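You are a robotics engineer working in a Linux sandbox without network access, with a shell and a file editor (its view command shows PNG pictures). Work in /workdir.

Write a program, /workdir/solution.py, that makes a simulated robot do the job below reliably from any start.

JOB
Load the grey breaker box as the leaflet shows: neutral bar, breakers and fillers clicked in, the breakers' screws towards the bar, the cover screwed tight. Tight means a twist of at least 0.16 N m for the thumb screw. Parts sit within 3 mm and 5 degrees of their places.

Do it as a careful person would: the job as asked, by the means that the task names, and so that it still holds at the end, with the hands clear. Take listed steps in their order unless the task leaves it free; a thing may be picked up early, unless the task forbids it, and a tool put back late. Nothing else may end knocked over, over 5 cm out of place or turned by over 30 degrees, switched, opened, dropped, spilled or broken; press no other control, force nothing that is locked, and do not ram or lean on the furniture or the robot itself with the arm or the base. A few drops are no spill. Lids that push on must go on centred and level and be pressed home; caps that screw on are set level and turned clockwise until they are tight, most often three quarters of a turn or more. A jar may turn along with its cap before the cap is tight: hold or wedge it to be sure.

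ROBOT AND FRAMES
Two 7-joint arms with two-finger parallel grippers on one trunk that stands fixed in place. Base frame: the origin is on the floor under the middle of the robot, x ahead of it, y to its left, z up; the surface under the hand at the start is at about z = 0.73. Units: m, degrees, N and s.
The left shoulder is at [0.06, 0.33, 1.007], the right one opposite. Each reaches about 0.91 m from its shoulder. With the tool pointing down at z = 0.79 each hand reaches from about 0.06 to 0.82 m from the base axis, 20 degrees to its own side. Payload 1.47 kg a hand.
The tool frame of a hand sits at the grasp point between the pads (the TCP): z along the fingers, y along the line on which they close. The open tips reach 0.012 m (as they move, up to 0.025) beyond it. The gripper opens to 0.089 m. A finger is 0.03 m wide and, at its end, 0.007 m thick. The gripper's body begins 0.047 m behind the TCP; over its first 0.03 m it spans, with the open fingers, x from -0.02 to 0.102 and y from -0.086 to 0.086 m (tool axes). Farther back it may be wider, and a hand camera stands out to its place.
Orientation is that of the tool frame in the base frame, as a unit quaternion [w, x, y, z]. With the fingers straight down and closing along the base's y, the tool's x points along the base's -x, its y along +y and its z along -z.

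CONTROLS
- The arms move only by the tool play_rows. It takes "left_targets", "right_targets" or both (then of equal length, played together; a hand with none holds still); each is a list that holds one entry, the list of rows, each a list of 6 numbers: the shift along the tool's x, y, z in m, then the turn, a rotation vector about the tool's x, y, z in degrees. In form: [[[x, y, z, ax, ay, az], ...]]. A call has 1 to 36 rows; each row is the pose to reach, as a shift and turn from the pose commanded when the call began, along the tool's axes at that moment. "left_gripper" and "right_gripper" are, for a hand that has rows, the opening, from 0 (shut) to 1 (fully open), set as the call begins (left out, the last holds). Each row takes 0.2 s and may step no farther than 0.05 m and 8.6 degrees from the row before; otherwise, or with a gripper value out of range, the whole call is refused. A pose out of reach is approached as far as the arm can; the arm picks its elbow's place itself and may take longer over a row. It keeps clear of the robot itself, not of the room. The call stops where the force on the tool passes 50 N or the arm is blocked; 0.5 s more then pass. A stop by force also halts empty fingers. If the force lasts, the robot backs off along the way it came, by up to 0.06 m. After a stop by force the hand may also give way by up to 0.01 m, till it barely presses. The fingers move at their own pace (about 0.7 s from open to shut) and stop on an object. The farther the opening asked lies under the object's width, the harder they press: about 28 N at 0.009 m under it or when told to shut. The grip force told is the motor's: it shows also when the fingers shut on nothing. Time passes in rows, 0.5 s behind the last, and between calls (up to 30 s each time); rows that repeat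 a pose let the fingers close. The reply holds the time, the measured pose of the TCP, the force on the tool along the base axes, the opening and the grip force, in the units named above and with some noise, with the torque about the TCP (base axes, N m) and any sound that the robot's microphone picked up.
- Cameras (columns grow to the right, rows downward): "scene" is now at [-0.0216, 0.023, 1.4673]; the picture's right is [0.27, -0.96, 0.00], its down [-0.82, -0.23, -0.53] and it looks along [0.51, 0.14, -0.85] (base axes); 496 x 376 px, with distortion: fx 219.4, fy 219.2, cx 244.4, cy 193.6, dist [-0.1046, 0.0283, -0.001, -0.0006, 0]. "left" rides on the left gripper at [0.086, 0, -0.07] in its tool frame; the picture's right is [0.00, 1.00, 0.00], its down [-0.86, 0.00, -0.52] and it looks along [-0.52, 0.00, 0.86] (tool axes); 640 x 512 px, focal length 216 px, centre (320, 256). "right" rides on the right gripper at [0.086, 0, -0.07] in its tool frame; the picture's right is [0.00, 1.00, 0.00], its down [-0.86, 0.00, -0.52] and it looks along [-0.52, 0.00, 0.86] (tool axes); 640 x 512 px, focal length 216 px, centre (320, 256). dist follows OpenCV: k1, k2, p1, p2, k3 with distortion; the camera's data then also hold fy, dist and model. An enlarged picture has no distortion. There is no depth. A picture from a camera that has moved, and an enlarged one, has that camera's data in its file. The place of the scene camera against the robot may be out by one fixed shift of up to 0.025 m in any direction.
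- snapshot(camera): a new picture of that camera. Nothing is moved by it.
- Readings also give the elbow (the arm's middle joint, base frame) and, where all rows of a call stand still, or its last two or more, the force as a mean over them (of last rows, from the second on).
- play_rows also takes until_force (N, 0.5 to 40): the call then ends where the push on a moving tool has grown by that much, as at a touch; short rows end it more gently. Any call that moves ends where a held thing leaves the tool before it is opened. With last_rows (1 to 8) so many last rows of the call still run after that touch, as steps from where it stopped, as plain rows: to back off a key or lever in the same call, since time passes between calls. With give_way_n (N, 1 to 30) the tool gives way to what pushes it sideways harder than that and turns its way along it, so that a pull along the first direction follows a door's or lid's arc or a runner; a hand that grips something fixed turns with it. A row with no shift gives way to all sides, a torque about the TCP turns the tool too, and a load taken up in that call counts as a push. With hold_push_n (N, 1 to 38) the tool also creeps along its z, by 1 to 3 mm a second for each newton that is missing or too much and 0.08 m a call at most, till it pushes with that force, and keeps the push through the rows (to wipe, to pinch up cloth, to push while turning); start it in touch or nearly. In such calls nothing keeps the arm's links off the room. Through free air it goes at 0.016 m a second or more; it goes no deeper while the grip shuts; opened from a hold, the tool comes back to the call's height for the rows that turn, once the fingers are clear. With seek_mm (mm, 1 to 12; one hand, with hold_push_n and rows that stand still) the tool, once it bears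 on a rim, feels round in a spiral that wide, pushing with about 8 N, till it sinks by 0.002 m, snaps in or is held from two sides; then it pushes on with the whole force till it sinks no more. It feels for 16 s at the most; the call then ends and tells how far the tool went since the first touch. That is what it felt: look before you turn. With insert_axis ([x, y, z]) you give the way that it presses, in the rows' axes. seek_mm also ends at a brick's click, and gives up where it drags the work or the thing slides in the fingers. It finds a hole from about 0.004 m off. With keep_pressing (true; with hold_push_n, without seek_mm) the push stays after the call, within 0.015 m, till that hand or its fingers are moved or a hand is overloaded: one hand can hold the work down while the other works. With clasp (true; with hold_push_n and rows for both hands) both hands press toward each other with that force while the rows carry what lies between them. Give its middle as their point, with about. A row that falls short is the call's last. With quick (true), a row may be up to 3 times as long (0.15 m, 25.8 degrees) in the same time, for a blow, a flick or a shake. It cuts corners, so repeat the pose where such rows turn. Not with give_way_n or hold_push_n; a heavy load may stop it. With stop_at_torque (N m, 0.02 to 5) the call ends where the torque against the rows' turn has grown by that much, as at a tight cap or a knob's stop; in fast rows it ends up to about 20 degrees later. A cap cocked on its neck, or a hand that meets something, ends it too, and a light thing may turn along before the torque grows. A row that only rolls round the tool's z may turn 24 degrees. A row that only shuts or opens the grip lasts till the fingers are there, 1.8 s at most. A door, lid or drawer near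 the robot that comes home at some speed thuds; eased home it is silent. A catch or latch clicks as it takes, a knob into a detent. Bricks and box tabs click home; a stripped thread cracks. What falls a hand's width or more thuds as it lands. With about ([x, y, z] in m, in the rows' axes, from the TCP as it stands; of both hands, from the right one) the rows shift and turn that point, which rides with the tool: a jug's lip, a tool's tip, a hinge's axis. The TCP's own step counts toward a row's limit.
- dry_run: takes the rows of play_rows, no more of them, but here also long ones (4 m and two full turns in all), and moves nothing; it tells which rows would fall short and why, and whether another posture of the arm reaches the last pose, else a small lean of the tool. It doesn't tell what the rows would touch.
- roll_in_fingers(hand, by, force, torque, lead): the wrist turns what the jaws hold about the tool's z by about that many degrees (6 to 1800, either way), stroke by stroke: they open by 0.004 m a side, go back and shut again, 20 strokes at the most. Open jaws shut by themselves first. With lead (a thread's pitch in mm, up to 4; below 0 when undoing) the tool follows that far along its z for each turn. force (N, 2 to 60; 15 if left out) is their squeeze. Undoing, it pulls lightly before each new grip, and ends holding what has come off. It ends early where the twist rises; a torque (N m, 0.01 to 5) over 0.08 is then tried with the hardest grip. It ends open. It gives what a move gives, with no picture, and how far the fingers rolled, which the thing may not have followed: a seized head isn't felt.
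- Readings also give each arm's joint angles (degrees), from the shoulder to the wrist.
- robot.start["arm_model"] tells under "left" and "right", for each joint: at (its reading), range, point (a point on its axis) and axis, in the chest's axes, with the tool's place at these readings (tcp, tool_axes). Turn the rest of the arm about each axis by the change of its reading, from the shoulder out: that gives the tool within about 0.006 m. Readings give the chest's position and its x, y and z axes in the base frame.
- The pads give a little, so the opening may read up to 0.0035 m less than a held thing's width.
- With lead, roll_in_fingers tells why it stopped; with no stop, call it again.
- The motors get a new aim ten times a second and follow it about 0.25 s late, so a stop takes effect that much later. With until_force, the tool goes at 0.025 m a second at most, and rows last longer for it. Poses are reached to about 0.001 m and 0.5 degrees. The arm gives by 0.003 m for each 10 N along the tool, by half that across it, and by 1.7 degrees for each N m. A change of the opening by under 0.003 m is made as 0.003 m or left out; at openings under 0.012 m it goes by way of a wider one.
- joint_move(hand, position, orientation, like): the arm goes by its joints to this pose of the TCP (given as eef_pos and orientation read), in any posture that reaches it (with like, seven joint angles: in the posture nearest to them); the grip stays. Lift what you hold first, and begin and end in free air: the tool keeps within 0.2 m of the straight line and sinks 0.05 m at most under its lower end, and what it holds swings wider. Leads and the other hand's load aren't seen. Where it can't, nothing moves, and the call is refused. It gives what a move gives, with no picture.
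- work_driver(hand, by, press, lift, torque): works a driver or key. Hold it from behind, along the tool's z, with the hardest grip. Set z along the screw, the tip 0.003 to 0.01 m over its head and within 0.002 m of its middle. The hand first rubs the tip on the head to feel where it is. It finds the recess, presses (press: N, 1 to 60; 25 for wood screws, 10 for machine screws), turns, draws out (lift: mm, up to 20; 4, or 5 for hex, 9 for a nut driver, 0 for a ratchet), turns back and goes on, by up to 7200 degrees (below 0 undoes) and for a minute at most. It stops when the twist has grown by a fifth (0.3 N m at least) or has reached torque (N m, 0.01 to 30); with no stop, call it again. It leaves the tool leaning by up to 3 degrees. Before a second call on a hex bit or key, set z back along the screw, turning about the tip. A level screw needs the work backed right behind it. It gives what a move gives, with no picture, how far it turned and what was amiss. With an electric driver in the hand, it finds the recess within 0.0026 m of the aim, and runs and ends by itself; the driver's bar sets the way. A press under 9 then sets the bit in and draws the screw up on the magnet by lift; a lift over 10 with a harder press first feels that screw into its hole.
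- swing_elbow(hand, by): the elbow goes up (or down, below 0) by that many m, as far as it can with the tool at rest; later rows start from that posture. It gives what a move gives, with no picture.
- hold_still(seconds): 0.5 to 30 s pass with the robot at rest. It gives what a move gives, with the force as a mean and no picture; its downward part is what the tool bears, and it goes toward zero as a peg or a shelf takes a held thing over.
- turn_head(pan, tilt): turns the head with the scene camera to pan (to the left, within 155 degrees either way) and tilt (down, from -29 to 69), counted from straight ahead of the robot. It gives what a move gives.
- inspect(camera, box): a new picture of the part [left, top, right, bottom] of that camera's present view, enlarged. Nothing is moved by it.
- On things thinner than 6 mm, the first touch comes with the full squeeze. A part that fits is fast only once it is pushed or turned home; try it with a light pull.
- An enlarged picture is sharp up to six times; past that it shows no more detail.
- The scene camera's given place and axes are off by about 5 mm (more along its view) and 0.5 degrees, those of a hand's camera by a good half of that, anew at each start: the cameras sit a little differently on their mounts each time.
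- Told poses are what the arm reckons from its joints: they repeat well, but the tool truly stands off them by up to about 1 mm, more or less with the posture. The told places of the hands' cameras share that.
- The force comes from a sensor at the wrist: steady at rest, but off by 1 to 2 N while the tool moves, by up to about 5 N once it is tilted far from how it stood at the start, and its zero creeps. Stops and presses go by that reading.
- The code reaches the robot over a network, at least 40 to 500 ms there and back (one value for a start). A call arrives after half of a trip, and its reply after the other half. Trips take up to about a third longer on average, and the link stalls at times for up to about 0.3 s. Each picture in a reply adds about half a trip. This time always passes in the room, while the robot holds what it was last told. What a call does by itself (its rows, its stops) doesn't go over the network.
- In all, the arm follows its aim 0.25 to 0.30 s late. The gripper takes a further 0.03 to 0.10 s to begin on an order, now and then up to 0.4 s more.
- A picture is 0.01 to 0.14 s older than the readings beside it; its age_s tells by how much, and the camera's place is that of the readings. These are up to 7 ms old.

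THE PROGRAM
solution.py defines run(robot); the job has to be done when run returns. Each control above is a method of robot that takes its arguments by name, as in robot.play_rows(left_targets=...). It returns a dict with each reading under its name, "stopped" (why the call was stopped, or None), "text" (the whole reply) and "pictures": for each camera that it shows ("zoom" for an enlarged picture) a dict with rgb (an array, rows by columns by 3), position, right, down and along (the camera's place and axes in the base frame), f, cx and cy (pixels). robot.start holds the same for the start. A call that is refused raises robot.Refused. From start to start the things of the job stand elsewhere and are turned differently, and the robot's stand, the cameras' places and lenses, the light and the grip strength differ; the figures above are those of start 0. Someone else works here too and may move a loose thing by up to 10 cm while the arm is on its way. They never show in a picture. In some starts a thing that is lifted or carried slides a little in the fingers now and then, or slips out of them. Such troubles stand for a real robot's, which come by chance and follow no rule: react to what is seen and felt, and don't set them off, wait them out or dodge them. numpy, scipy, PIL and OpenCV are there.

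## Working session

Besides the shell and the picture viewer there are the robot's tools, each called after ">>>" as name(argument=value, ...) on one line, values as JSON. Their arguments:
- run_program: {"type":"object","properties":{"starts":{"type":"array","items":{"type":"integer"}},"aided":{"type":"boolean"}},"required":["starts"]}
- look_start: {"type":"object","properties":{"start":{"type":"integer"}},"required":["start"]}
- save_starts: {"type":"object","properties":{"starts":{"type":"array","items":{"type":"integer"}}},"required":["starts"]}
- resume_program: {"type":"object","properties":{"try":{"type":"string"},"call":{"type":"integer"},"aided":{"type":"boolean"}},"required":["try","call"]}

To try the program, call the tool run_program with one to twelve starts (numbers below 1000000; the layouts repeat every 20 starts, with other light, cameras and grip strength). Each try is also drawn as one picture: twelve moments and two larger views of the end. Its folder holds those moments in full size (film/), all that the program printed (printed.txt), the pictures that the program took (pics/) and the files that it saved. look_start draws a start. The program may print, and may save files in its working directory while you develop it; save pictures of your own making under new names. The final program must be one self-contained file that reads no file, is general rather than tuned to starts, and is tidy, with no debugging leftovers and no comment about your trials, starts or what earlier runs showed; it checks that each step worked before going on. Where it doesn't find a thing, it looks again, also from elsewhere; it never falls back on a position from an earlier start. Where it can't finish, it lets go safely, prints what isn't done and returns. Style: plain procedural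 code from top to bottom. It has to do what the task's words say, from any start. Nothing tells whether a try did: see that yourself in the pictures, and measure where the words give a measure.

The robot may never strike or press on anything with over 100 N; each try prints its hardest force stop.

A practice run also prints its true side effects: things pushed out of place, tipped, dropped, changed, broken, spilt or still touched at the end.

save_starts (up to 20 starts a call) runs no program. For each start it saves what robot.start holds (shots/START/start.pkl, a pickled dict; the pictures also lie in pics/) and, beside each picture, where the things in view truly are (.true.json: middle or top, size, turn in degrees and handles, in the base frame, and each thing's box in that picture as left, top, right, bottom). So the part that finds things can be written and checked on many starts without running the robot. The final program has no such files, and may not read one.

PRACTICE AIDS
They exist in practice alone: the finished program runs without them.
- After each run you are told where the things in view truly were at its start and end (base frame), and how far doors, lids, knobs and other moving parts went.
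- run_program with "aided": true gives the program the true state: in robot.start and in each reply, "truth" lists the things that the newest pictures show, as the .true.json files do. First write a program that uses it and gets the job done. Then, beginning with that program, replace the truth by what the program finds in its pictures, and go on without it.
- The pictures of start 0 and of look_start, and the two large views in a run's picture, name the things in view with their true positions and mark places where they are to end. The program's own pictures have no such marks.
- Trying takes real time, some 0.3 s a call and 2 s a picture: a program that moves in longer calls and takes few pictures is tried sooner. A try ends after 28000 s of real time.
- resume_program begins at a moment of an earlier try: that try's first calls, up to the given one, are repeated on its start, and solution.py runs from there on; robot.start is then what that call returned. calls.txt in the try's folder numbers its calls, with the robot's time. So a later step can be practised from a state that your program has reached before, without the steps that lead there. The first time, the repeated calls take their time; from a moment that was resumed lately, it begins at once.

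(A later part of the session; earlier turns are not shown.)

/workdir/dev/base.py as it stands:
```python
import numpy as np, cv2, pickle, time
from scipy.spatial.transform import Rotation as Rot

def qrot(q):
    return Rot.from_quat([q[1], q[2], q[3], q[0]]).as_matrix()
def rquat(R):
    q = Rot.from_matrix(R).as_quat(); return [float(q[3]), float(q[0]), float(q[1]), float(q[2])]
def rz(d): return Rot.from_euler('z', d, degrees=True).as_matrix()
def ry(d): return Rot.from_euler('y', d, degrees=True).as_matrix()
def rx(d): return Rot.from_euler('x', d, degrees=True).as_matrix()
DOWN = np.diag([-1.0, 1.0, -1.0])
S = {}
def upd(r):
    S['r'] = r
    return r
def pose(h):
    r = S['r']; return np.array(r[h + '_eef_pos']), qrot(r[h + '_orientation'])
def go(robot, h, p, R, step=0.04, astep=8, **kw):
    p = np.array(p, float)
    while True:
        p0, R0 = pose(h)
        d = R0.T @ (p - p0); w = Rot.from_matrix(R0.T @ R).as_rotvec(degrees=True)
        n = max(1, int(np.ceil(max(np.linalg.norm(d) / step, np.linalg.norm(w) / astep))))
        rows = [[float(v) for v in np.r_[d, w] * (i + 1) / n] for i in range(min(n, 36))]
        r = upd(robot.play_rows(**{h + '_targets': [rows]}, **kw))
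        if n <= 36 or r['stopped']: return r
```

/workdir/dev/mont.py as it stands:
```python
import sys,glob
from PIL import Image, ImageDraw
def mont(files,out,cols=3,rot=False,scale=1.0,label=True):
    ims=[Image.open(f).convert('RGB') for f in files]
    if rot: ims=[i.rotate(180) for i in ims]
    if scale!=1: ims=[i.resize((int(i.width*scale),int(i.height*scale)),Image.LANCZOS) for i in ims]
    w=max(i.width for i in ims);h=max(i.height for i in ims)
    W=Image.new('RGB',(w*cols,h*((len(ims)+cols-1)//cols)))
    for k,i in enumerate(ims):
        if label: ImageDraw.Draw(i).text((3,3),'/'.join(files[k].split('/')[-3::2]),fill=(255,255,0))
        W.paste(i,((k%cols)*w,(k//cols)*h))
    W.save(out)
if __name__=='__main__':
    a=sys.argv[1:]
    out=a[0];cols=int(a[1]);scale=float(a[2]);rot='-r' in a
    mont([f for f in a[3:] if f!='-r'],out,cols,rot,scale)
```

View /workdir/pics/m.png

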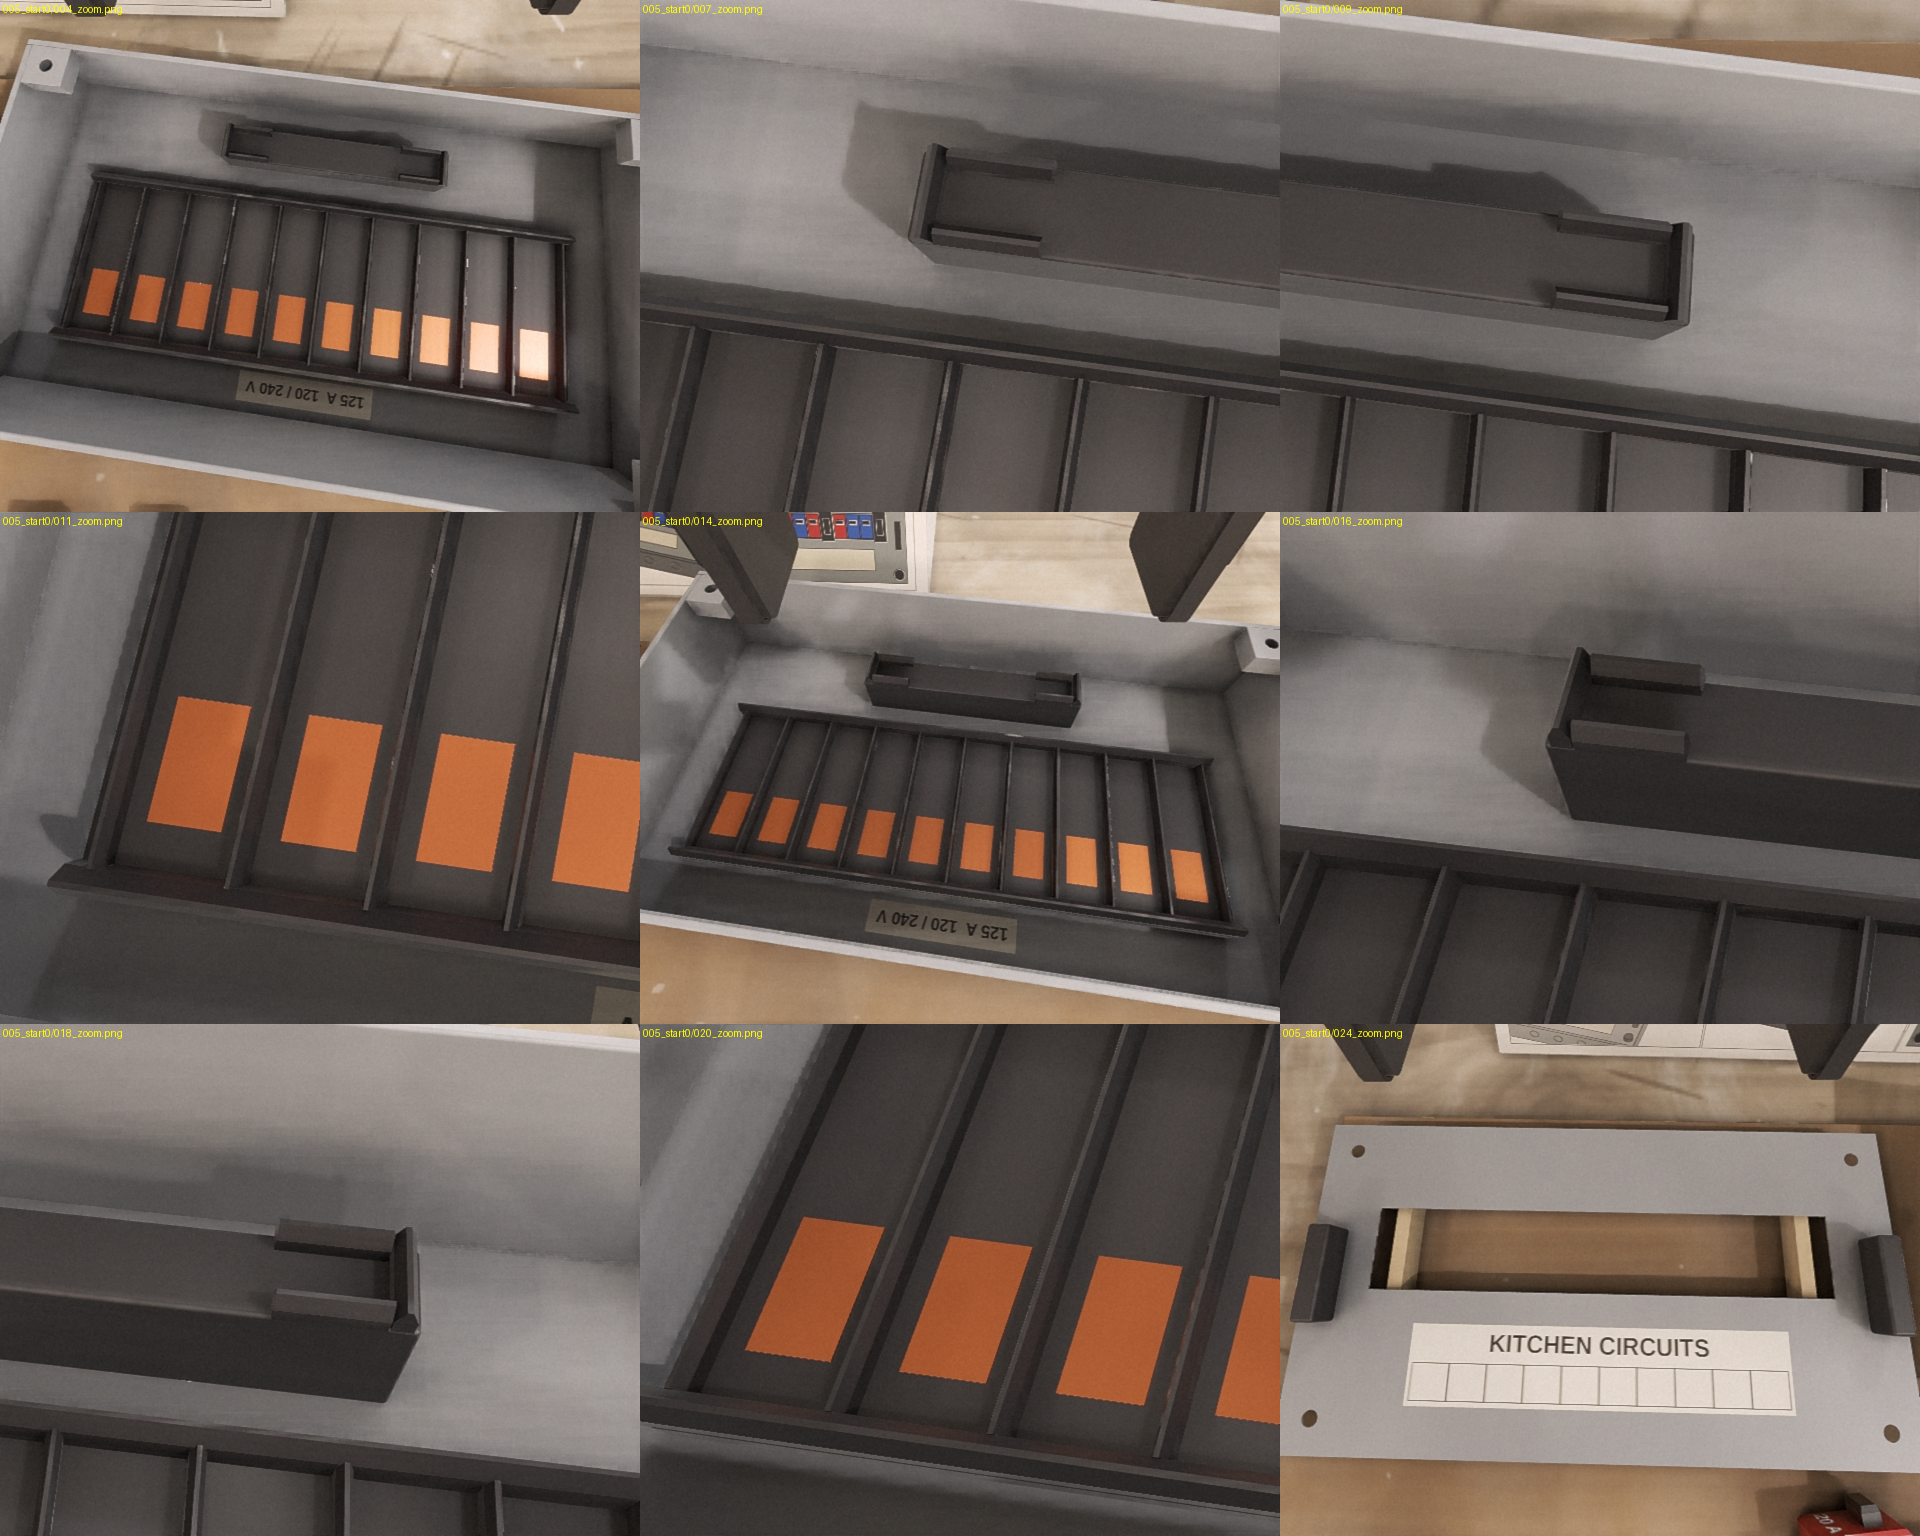

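View /workdir/pics/m2.png

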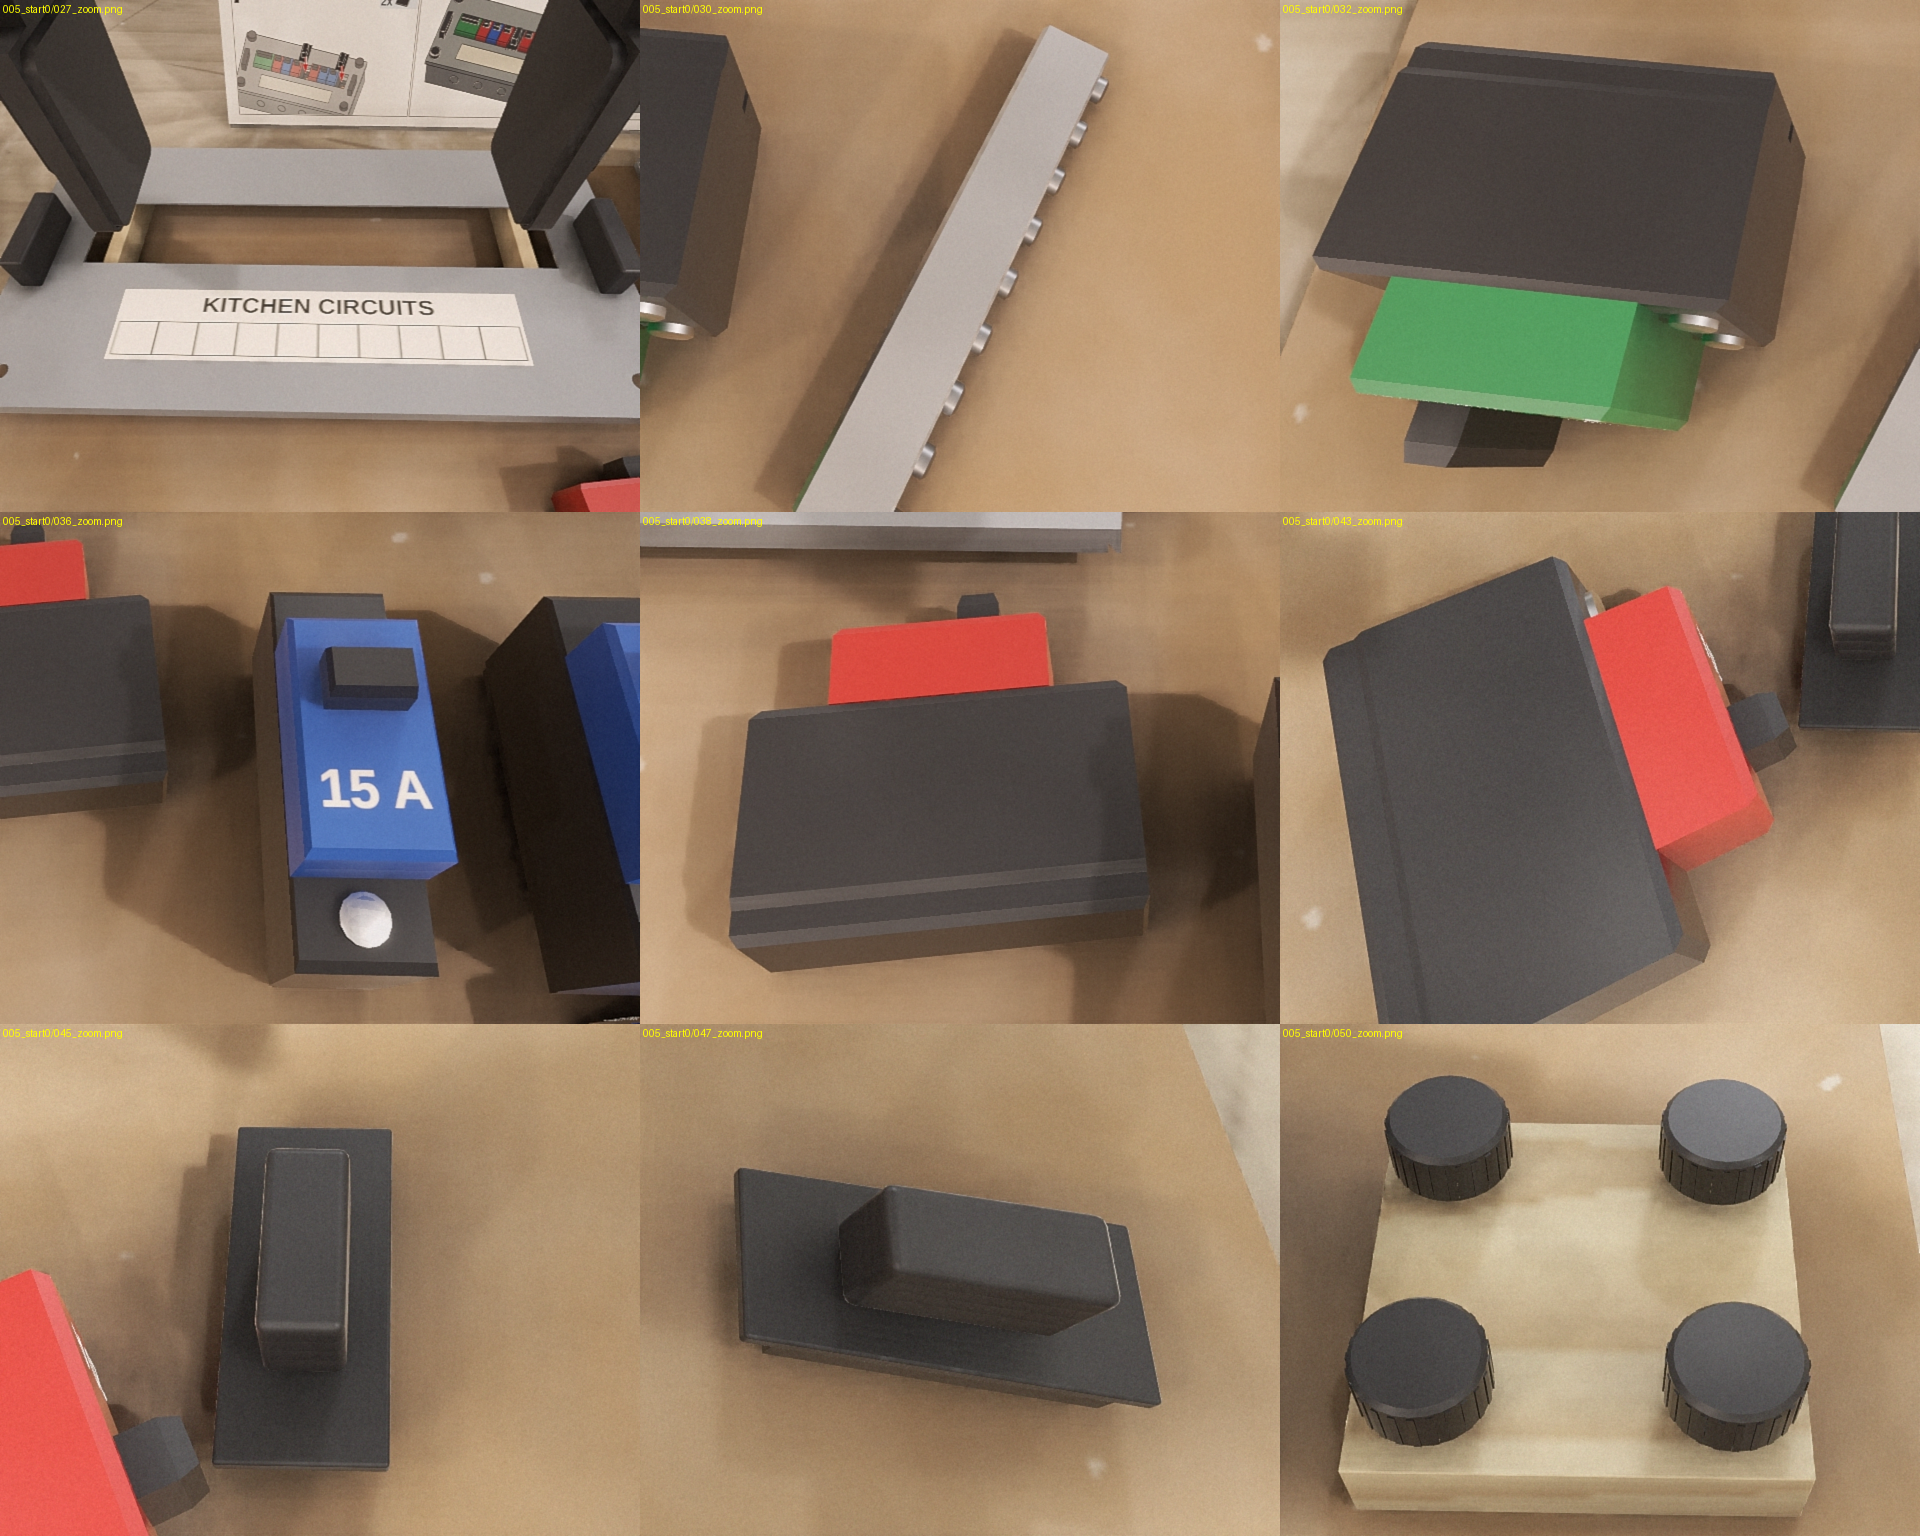

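```bash
cd /workdir; ls -la --time-style=full-iso runs; cat >> dev/base.py <<'EOF'
def proj(pic, P):
    d = np.array(P) - pic['position']
    z = d @ pic['along']
    return pic['cx'] + pic['f'] * (d @ pic['right']) / z, pic['cy'] + pic['f'] * (d @ pic['down']) / z
LOG = []
def keep(r, h, key, tag):
    pic = dict(r['pictures'][key]); p, R = pose(h)
    pic.update(hand=h, tcp=p, R=R, tag=tag, width=S['r'][h + '_grip_width'], q=S['r'][h + '_joint angles'], keys=[k for k in r if k != 'pictures'])
    for o in ('left', 'right'): pic[o + '_pose'] = pose(o); pic[o + '_w'] = S['r'][o + '_grip_width']
    LOG.append(pic); return pic
def snap(robot, h, tag=''):
    return keep(robot.snapshot(camera=h), h, h, tag)
def zbox(robot, h, box, tag=''):
    return keep(robot.inspect(camera=h, box=[int(b) for b in box]), h, 'zoom', tag)
CP = np.array([0.086, 0, -0.07]); CR = np.array([[0, -0.856, -0.517], [1, 0, 0], [0, -0.517, 0.856]])
def zoom(robot, h, P, half, tag=''):
    p, R = pose(h)
    d = CR.T @ (R.T @ (np.array(P) - p) - CP)
    u, v = 320 + 216.1 * d[0] / d[2], 256 + 216.1 * d[1] / d[2]
    w = min(319, max(54, half * 216.1 / d[2]))
    l = int(np.clip(u - w, 0, 640 - 2 * w)); t = int(np.clip(v - .8 * w, 0, 512 - 1.6 * w))
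    return zbox(robot, h, [l, t, l + 2 * w, t + 1.6 * w], tag)
def settle(robot, s=0.5):
    return upd(robot.hold_still(seconds=s))
def aim(P, R, dist, lean=15):
    """TCP so that P lies dist from the camera, lean degrees from the tool's z"""
    d = np.array([-np.sin(np.radians(lean)), 0, np.cos(np.radians(lean))])
    return np.array(P) - R @ (CP + d * dist)
def dump():
    pickle.dump(LOG, open('log.pkl', 'wb'))
EOF
cat dev/base.py > solution.py; cat >> solution.py <<'EOF'
def run(robot):
    upd(robot.start)
    H = np.array([0.48, 0.035, 0.77])
    for h, o, sg in (('left', 'right', 1), ('right', 'left', -1)):
        go(robot, o, [0.40, -sg * 0.45, 1.05], DOWN)
        for yaw, tilt, roll, dist, lean in [(0, 0, 0, .25, 15), (0, 20, 0, .22, 18), (0, -20, 0, .25, 10), (60, 0, 0, .28, 15), (120, 0, 0, .28, 15), (180, 0, 0, .25, 15), (180, 20, 0, .23, 18), (90, 0, 25, .28, 15), (90, 0, -25, .28, 15)]:
            R = rz(sg * yaw) @ rx(roll) @ ry(tilt) @ DOWN
            r = go(robot, h, aim(H, R, dist, lean), R); settle(robot)
            print(h, yaw, r['stopped'], r[h + '_joint angles'], np.round(pose(h)[0] - aim(H, R, dist, lean), 4), r.get(h + " joints allow a turn about the tool's z of"))
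            snap(robot, h, 'cal')
            if h == 'left':
                for dy in (-.08, .08): zoom(robot, h, H + [0, dy, 0], 0.11, 'hz')
        go(robot, h, [0.45, sg * 0.2, 1.0], DOWN)
    dump()
EOF
```

```text
total 24
drwxr-xr-x 6 agent agent 4096 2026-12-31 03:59:23.308814256 +0000 .
drwxr-xr-x 7 agent agent 4096 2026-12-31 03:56:32.588807055 +0000 ..
drwxr-xr-x 3 agent agent 4096 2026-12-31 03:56:15.324806327 +0000 002_start5
drwxr-xr-x 4 agent agent 4096 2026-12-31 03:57:08.300808562 +0000 003_start0
drwxr-xr-x 4 agent agent 4096 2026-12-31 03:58:15.864811411 +0000 004_start0
drwxr-xr-x 4 agent agent 4096 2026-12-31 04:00:09.196816192 +0000 005_start0
```

>>> run_program(starts=[15])

```text
start 15: the program ran to its end; ended at 93 s after 76 calls; force stops 0; side effects: none; picture: runs/006_start15/film.png
truly, at the start (base frame, m): breaker housing middle [0.48, 0.035, 0.773], turned -90.0 degrees; breaker cover middle [0.48, 0.395, 0.77], turned -90.0 degrees; neutral bar middle [0.261, 0.402, 0.747], turned -82.0 degrees; double breaker middle [0.337, 0.349, 0.767], turned 8.0 degrees; twenty amp breaker middle [0.305, 0.07, 0.778], turned -90.0 degrees; fifteen amp breaker middle [0.327, 0.193, 0.754], turned -73.0 degrees; twenty amp breaker middle [0.3, 0.008, 0.754], turned 92.0 degrees; twenty amp breaker middle [0.305, 0.25, 0.778], turned -90.0 degrees; fifteen amp breaker middle [0.244, -0.178, 0.754], turned 75.0 degrees; fifteen amp breaker middle [0.305, 0.13, 0.778], turned -90.0 degrees; filler plate middle [0.368, -0.217, 0.755], turned 0.0 degrees; filler plate middle [0.297, -0.214, 0.755], turned 6.0 degrees; thumb screw middle [0.459, -0.194, 0.761], turned -90.0 degrees; thumb screw middle [0.511, -0.194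, 0.761], turned -90.0 degrees; thumb screw middle [0.459, -0.246, 0.761], turned -90.0 degrees; thumb screw middle [0.511, -0.246, 0.761], turned -90.0 degrees
truly, at the end (base frame, m): breaker housing middle [0.48, 0.035, 0.773], turned -90.0 degrees; breaker cover middle [0.48, 0.395, 0.77], turned -90.0 degrees; neutral bar middle [0.261, 0.402, 0.747], turned -82.0 degrees; double breaker middle [0.337, 0.349, 0.767], turned 8.0 degrees; twenty amp breaker middle [0.305, 0.07, 0.778], turned -90.0 degrees; fifteen amp breaker middle [0.327, 0.193, 0.754], turned -73.0 degrees; twenty amp breaker middle [0.3, 0.008, 0.754], turned 92.0 degrees; twenty amp breaker middle [0.305, 0.25, 0.778], turned -90.0 degrees; fifteen amp breaker middle [0.244, -0.178, 0.754], turned 75.0 degrees; fifteen amp breaker middle [0.305, 0.13, 0.778], turned -90.0 degrees; filler plate middle [0.368, -0.217, 0.755], turned 0.0 degrees; filler plate middle [0.297, -0.214, 0.755], turned 6.0 degrees; thumb screw middle [0.459, -0.194, 0.761], turned -90.0 degrees; thumb screw middle [0.511, -0.194, 0.761], turned -90.0 degrees; thumb screw middle [0.459, -0.246, 0.761], turned -90.0 degrees; thumb screw middle [0.511, -0.246, 0.761], turned -90.0 degrees
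left 0 None [75.4, 17.8, -46.5, 104.9, 14.4, 63.4, -156.3] [-0.0003  0.0001  0.0003] [20.0, -360.0]
left 0 None [50.4, 43.4, -36.0, 72.4, 30.0, 91.5, -166.5] [-0.0002  0.     -0.0001] [10.0, -350.0]
left 0 None [92.6, -5.0, -51.2, 128.3, -25.7, 42.2, -121.5] [ 0.0003 -0.0004 -0.0001] [80.0, -300.0]
left 60 None [86.1, 13.9, -57.4, 106.4, 12.8, 66.5, -95.8] [ 0.0001 -0.0002  0.0002] [80.0, -300.0]
left 120 None [98.4, 14.8, -69.6, 109.1, 15.1, 66.3, -36.6] [-0.     -0.0001 -0.0002] [140.0, -240.0]
left 180 None [107.1, 24.8, -79.3, 112.3, 27.0, 65.5, 16.9] [-0.0006  0.0002  0.0002] [200.0, -180.0]
left 180 None [142.2, 31.4, -99.4, 138.0, 29.7, 35.8, 23.0] [0.0006 0.0003 0.0002] [230.0, -170.0]
left 90 None [40.2, 52.6, -37.1, 46.4, 34.7, 112.1, -74.8] [-0.0004 -0.0006 -0.0001] [110.0, -260.0]
left 90 None [91.6, -21.5, -42.4, 140.6, -47.2, 47.6, -10.5] [-0.0002  0.0005 -0.0003] [180.0, -190.0]
right 0 None [84.9, 32.8, -58.1, 92.9, 29.1, 70.9, -158.8] [-0.0003 -0.0016  0.002 ] [350.0, -20.0]
right 0 None [52.9, 54.6, -41.8, 55.4, 40.0, 99.1, -161.3] [-0.0005  0.001  -0.0013] [340.0, -20.0]
right 0 None [120.9, 24.3, -80.1, 118.4, 14.7, 42.8, -144.7] [ 0.0001  0.0006 -0.0004] [350.0, -40.0]
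right 60 None [95.0, 36.0, -72.8, 94.0, 35.3, 76.7, -102.9] [-0.0002  0.      0.0006] [290.0, -80.0]
right 120 None [101.4, 43.9, -83.7, 96.0, 44.2, 81.4, -48.0] [ 0.0001 -0.0002  0.0001] [230.0, -140.0]
right 180 None [104.8, 54.8, -89.6, 98.8, 55.1, 84.6, 7.8] [ 0.0003  0.0004 -0.0006] [170.0, -200.0]
right 180 None [130.2, 66.3, -95.8, 123.1, 64.3, 61.9, 8.7] [-0.0004  0.      0.0004] [40.0, -230.0]
right 90 None [142.7, 51.9, -100.6, 129.2, 45.1, 50.2, -70.9] [ 0.     -0.0002 -0.0004] [40.0, -150.0]
right 90 None [43.9, 61.6, -49.8, 32.3, 50.8, 116.4, -68.1] [-0.0096  0.0006 -0.0001] [240.0, -110.0]
```

```bash
cd /workdir; ls runs/*start15; cat runs/*start15/printed.txt
```

```text
calls.txt
film
film.png
log.pkl
pics
printed.txt
solution.py
left 0 None [75.4, 17.8, -46.5, 104.9, 14.4, 63.4, -156.3] [-0.0003  0.0001  0.0003] [20.0, -360.0]
left 0 None [50.4, 43.4, -36.0, 72.4, 30.0, 91.5, -166.5] [-0.0002  0.     -0.0001] [10.0, -350.0]
left 0 None [92.6, -5.0, -51.2, 128.3, -25.7, 42.2, -121.5] [ 0.0003 -0.0004 -0.0001] [80.0, -300.0]
left 60 None [86.1, 13.9, -57.4, 106.4, 12.8, 66.5, -95.8] [ 0.0001 -0.0002  0.0002] [80.0, -300.0]
left 120 None [98.4, 14.8, -69.6, 109.1, 15.1, 66.3, -36.6] [-0.     -0.0001 -0.0002] [140.0, -240.0]
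left 180 None [107.1, 24.8, -79.3, 112.3, 27.0, 65.5, 16.9] [-0.0006  0.0002  0.0002] [200.0, -180.0]
left 180 None [142.2, 31.4, -99.4, 138.0, 29.7, 35.8, 23.0] [0.0006 0.0003 0.0002] [230.0, -170.0]
left 90 None [40.2, 52.6, -37.1, 46.4, 34.7, 112.1, -74.8] [-0.0004 -0.0006 -0.0001] [110.0, -260.0]
left 90 None [91.6, -21.5, -42.4, 140.6, -47.2, 47.6, -10.5] [-0.0002  0.0005 -0.0003] [180.0, -190.0]
right 0 None [84.9, 32.8, -58.1, 92.9, 29.1, 70.9, -158.8] [-0.0003 -0.0016  0.002 ] [350.0, -20.0]
right 0 None [52.9, 54.6, -41.8, 55.4, 40.0, 99.1, -161.3] [-0.0005  0.001  -0.0013] [340.0, -20.0]
right 0 None [120.9, 24.3, -80.1, 118.4, 14.7, 42.8, -144.7] [ 0.0001  0.0006 -0.0004] [350.0, -40.0]
right 60 None [95.0, 36.0, -72.8, 94.0, 35.3, 76.7, -102.9] [-0.0002  0.      0.0006] [290.0, -80.0]
right 120 None [101.4, 43.9, -83.7, 96.0, 44.2, 81.4, -48.0] [ 0.0001 -0.0002  0.0001] [230.0, -140.0]
right 180 None [104.8, 54.8, -89.6, 98.8, 55.1, 84.6, 7.8] [ 0.0003  0.0004 -0.0006] [170.0, -200.0]
right 180 None [130.2, 66.3, -95.8, 123.1, 64.3, 61.9, 8.7] [-0.0004  0.      0.0004] [40.0, -230.0]
right 90 None [142.7, 51.9, -100.6, 129.2, 45.1, 50.2, -70.9] [ 0.     -0.0002 -0.0004] [40.0, -150.0]
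right 90 None [43.9, 61.6, -49.8, 32.3, 50.8, 116.4, -68.1] [-0.0096  0.0006 -0.0001] [240.0, -110.0]
```

```bash
cd /workdir; python3 dev/mont.py pics/m.png 4 0.75 $(ls runs/006_start15/pics/0*_left.png | tail -9)  $(ls runs/006_start15/pics/0*_right.png | tail -7)
cat > dev/ba.py <<'EOF'
import sys; sys.path.insert(0,'/workdir/dev')
from base import *
from scipy.optimize import least_squares
np.set_printoptions(precision=4,suppress=True,linewidth=200)
def camR(p): 
    R=np.c_[p['right'],p['down'],p['along']]; u,s,v=np.linalg.svd(R); return u@v
def corr(p,x):
    R=camR(p); return p['position']+R@x[:3], R@Rot.from_rotvec(x[3:6]).as_matrix()
def rays(p,x,uv,fs=1.0):
    t,R=corr(p,x); d=np.c_[(uv[:,0]-p['cx'])/p['f']/fs,(uv[:,1]-p['cy'])/p['f']/fs,np.ones(len(uv))]@R.T
    return t,d/np.linalg.norm(d,axis=1)[:,None]
def pr(p,x,P):
    t,R=corr(p,x); d=(np.asarray(P)-t)@R
    return np.stack([p['cx']+p['f']*d[...,0]/d[...,2],p['cy']+p['f']*d[...,1]/d[...,2]],-1)
def sift_cal(pics,fit_f=False,off=0.0):
    sift=cv2.SIFT_create(contrastThreshold=0.02,enable_precise_upscale=True)
    K=[]
    for p in pics:
        k,d=sift.detectAndCompute(cv2.cvtColor(p['rgb'],cv2.COLOR_RGB2GRAY),None)
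        K.append((np.array([a.pt for a in k])+off,d))
    bf=cv2.BFMatcher(); M=[]
    def res1(i,j,a,b,x,fs=1):
        t1,d1=rays(pics[i],x,a,fs); t2,d2=rays(pics[j],x,b,fs)
        n=np.cross(d1,d2); nn=np.linalg.norm(n,axis=1)
        s1=np.einsum('ij,ij->i',np.cross(t2-t1,d2),n)/nn**2
        s2=np.einsum('ij,ij->i',np.cross(t2-t1,d1),n)/nn**2
        return (n@(t2-t1))/nn,s1,s2,t1+d1*s1[:,None]
    for i in range(len(pics)):
        for j in range(i):
            m=[a for a,b in bf.knnMatch(K[i][1],K[j][1],k=2) if a.distance<0.7*b.distance]
            if not m: continue
            a=K[i][0][[q.queryIdx for q in m]]; b=K[j][0][[q.trainIdx for q in m]]
            r,s1,s2,P=res1(i,j,a,b,np.zeros(6))
            ok=(abs(r)<0.015)&(s1>0.13)&(s1<0.5)&(s2>0.13)&(s2<0.5)&(P[:,2]>0.7)&(np.linalg.norm(a-b,axis=1)>3)
            if ok.sum()>3: M.append((i,j,a[ok],b[ok]))
    def f(x): return np.concatenate([res1(i,j,a,b,x,1+x[6] if fit_f else 1)[0] for i,j,a,b in M])*1000
    s=least_squares(f,np.zeros(7),loss='cauchy',f_scale=2,x_scale=1e-3)
    s=least_squares(f,s.x,loss='cauchy',f_scale=0.4,x_scale=1e-3)
    r=f(s.x); print(len(r),'med',np.median(abs(r)),'x mm',s.x[:3]*1000,'deg',np.degrees(s.x[3:6]),'f',s.x[6])
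    return s.x[:6]
if __name__=='__main__':
    L=pickle.load(open(sys.argv[1],'rb'))
    for h in ('left','right'):
        pics=[p for p in L if p['hand']==h and p['tag']=='cal']
        for off in (0,0.5):
            sift_cal(pics,False,off); sift_cal(pics,True,off)
        for p in pics[:4]: print(p['R'].T@(p['position']-p['tcp']),p['R'].T@p['along'],p['keys'])
EOF
python3 dev/ba.py runs/006_start15/log.pkl
```

```text
884 med 0.35555799209498057 x mm [-1.029   1.597   2.5894] deg [-0.1842  0.1409  0.035 ] f 0.0
884 med 0.3617317025445125 x mm [-1.0294  1.5506  2.4349] deg [-0.1859  0.1402  0.0376] f 0.0011500003008736441
889 med 0.345049133035214 x mm [-1.3431  1.6719  2.0591] deg [-0.0991  0.0889  0.0031] f 0.0
889 med 0.3447596977186925 x mm [-1.3428  1.6765  2.069 ] deg [-0.0988  0.0888  0.003 ] f -9.004251226088873e-05
[ 0.0868 -0.0004 -0.0692] [-0.5176  0.0004  0.8557] ['stopped', 'text', 'taken']
[ 0.0865 -0.0004 -0.0693] [-0.5172  0.0011  0.8558] ['stopped', 'text', 'taken']
[ 0.0868 -0.0001 -0.0692] [-0.5175  0.0009  0.8557] ['stopped', 'text', 'taken']
[ 0.0869  0.0002 -0.0694] [-0.5179  0.0017  0.8555] ['stopped', 'text', 'taken']
1078 med 0.4205531089215143 x mm [-1.2595  2.5167  4.1836] deg [ 0.0887 -0.2132  0.1401] f 0.0
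1078 med 0.4215537874421631 x mm [-1.2372  2.4891  4.4399] deg [ 0.0836 -0.2173  0.14  ] f -0.001378355653328646
1078 med 0.42858385135712185 x mm [-1.5441  2.2717  3.6719] deg [ 0.1342 -0.2422  0.0639] f 0.0
1078 med 0.4296731228122316 x mm [-1.5018  2.2574  3.9249] deg [ 0.1301 -0.2505  0.0657] f -0.0015991616798074794
[ 0.0862 -0.0005 -0.0704] [-0.5176  0.0021  0.8556] ['stopped', 'text', 'taken']
[ 0.0867 -0.0001 -0.0701] [-0.5191  0.001   0.8547] ['stopped', 'text', 'taken']
[ 0.0856  0.     -0.0707] [-0.5155  0.0002  0.8569] ['stopped', 'text', 'taken']
[ 0.0862 -0.0002 -0.0703] [-0.5167  0.0024  0.8562] ['stopped', 'text', 'taken']
```

View /workdir/pics/m.png

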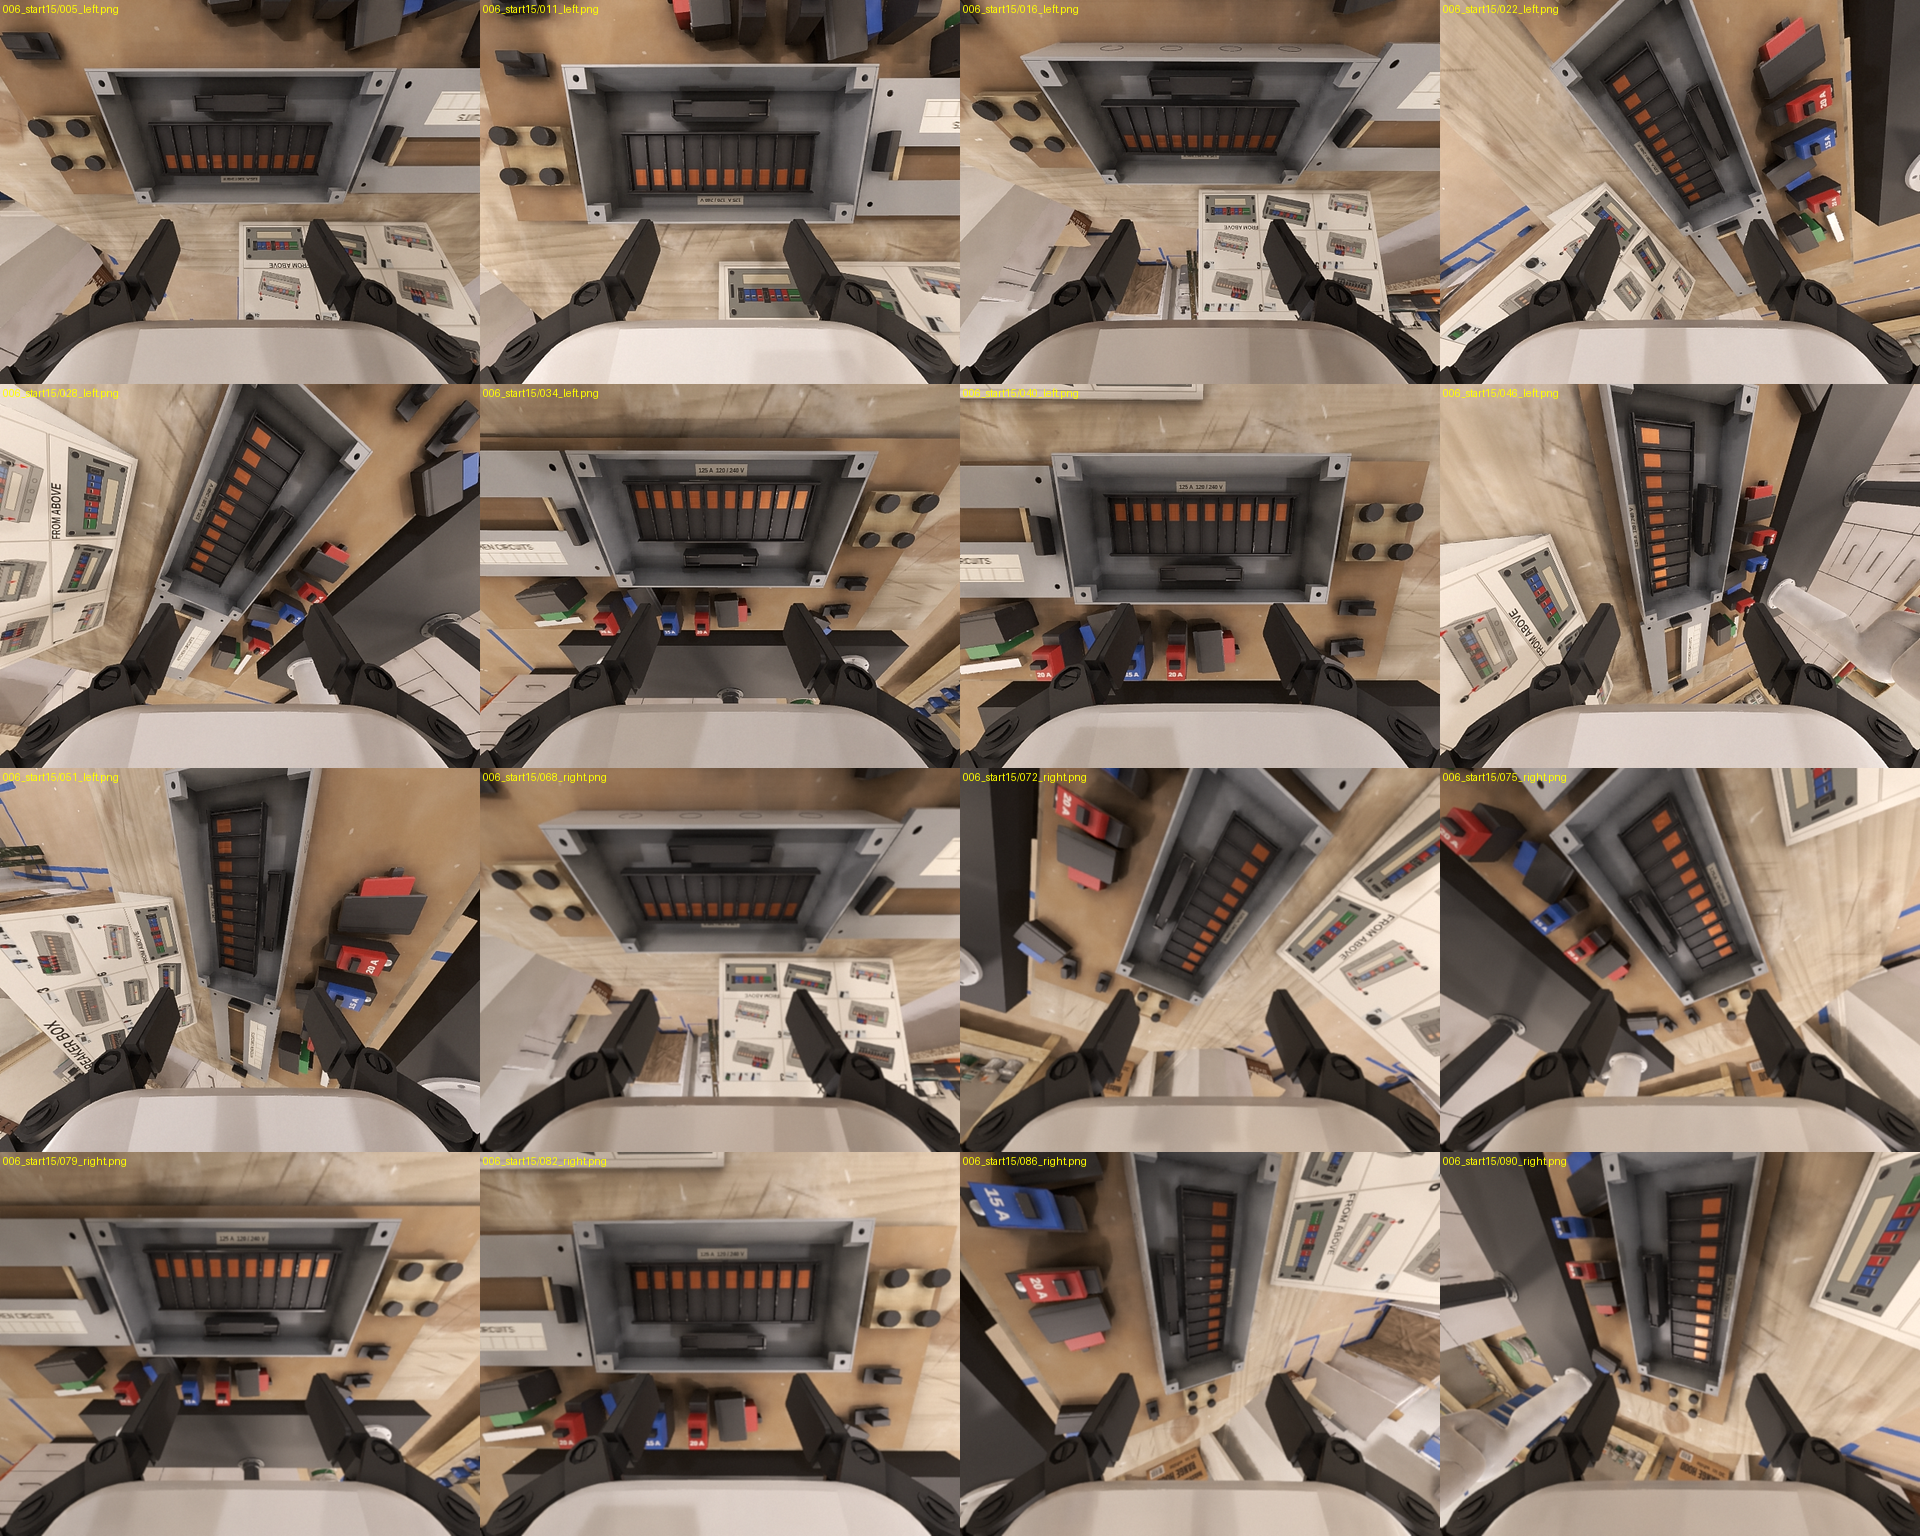

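```bash
cd /workdir; cat dev/base.py > solution.py; cat >> solution.py <<'EOF'
def view(robot, h, P, yaw, tilt, dist, lean=15, roll=0):
    R = rz(yaw) @ rx(roll) @ ry(tilt) @ DOWN
    p = aim(P, R, dist, lean)
    r = go(robot, h, p, R); settle(robot)
    if r['stopped'] or np.linalg.norm(pose(h)[0] - p) > 0.003: print('short', h, P, yaw, r['stopped'], pose(h)[0] - p)
def run(robot):
    upd(robot.start)
    go(robot, 'right', [0.40, -0.45, 1.05], DOWN)
    h = 'left'
    pts = dict(bar=([0.261, 0.402, 0.747], .07), dbl=([0.337, 0.349, 0.767], .07), up=([0.305, 0.25, 0.778], .07), cov=([0.48, 0.395, 0.765], .19))
    for yaw, tilt in [(0, 0), (70, 0), (140, 10), (210, 0), (280, 0)]:
        view(robot, h, [0.31, 0.33, 0.76], yaw, tilt, 0.22)
        snap(robot, h, 'cal')
        for k in ('bar', 'dbl', 'up'): zoom(robot, h, *pts[k], k)
    for yaw, tilt, roll in [(270, 0, 0), (180, 20, 0), (180, -20, 0), (90, 0, 0), (0, 20, 0), (0, -20, 0)]:
        view(robot, h, pts['cov'][0], yaw, tilt, 0.25, roll=roll)
        snap(robot, h, 'cal')
        for dy in (-.12, .12): zoom(robot, h, np.add(pts['cov'][0], [0, dy, 0]), 0.09, 'cov')
    go(robot, 'left', [0.40, 0.45, 1.05], DOWN)
    h = 'right'
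    pts = dict(lie=([0.244, -0.178, 0.754], .07), fil=([0.368, -0.217, 0.755], .04), scr=([0.485, -0.22, 0.765], .06))
    for yaw, tilt in [(0, 0), (-70, 0), (-140, 10), (-210, 0), (-280, 0)]:
        view(robot, h, [0.30, -0.2, 0.755], yaw, tilt, 0.2)
        snap(robot, h, 'cal')
        for k in ('lie', 'fil'): zoom(robot, h, *pts[k], k)
        view(robot, h, [0.43, -0.22, 0.755], yaw, tilt, 0.2)
        for k in ('scr', 'fil'): zoom(robot, h, *pts[k], k)
    # the left gripper seen by the right camera
    G = np.array([0.42, 0.05, 1.0])
    go(robot, 'right', [0.40, -0.3, 1.05], rz(-180) @ DOWN)
    Rv = rx(-70) @ rz(-90) @ DOWN if False else None
    go(robot, 'right', [0.40, -0.3, 1.05], rz(-90) @ DOWN)
    R = rz(90) @ ry(-59) @ DOWN
    R = rx(59) @ rz(90) @ DOWN
    go(robot, 'right', [0.40, -0.3, 1.05], DOWN)
    go(robot, 'right', [0.40, -0.3, 1.05], rz(10) @ DOWN)
    R = rx(100) @ rz(-90) @ DOWN
    go(robot, 'right', [0.42, -0.2, 0.98], rz(-90) @ DOWN)
    go(robot, 'right', [0.42, -0.14, 0.97], R); settle(robot)
    print(S['r']['text'])
    for yaw in (0, 90, 135, 180, 270):
        go(robot, 'left', G, rz(yaw) @ DOWN); settle(robot)
        for w in ((1.0, 0.6, 0.3, 0.0) if yaw in (90, 270) else (1.0, 0.0)):
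            upd(robot.play_rows(left_targets=[[[0] * 6] * 6], left_gripper=w)); settle(robot)
            print(yaw, w, S['r']['left_grip_width'], S['r']['left_grasp_force'])
            zoom(robot, 'right', G + [0, 0, 0.05], 0.14, 'grip')
            if yaw == 90: snap(robot, 'left', 'own')
    dump()
EOF
```

```text
(no output)
```

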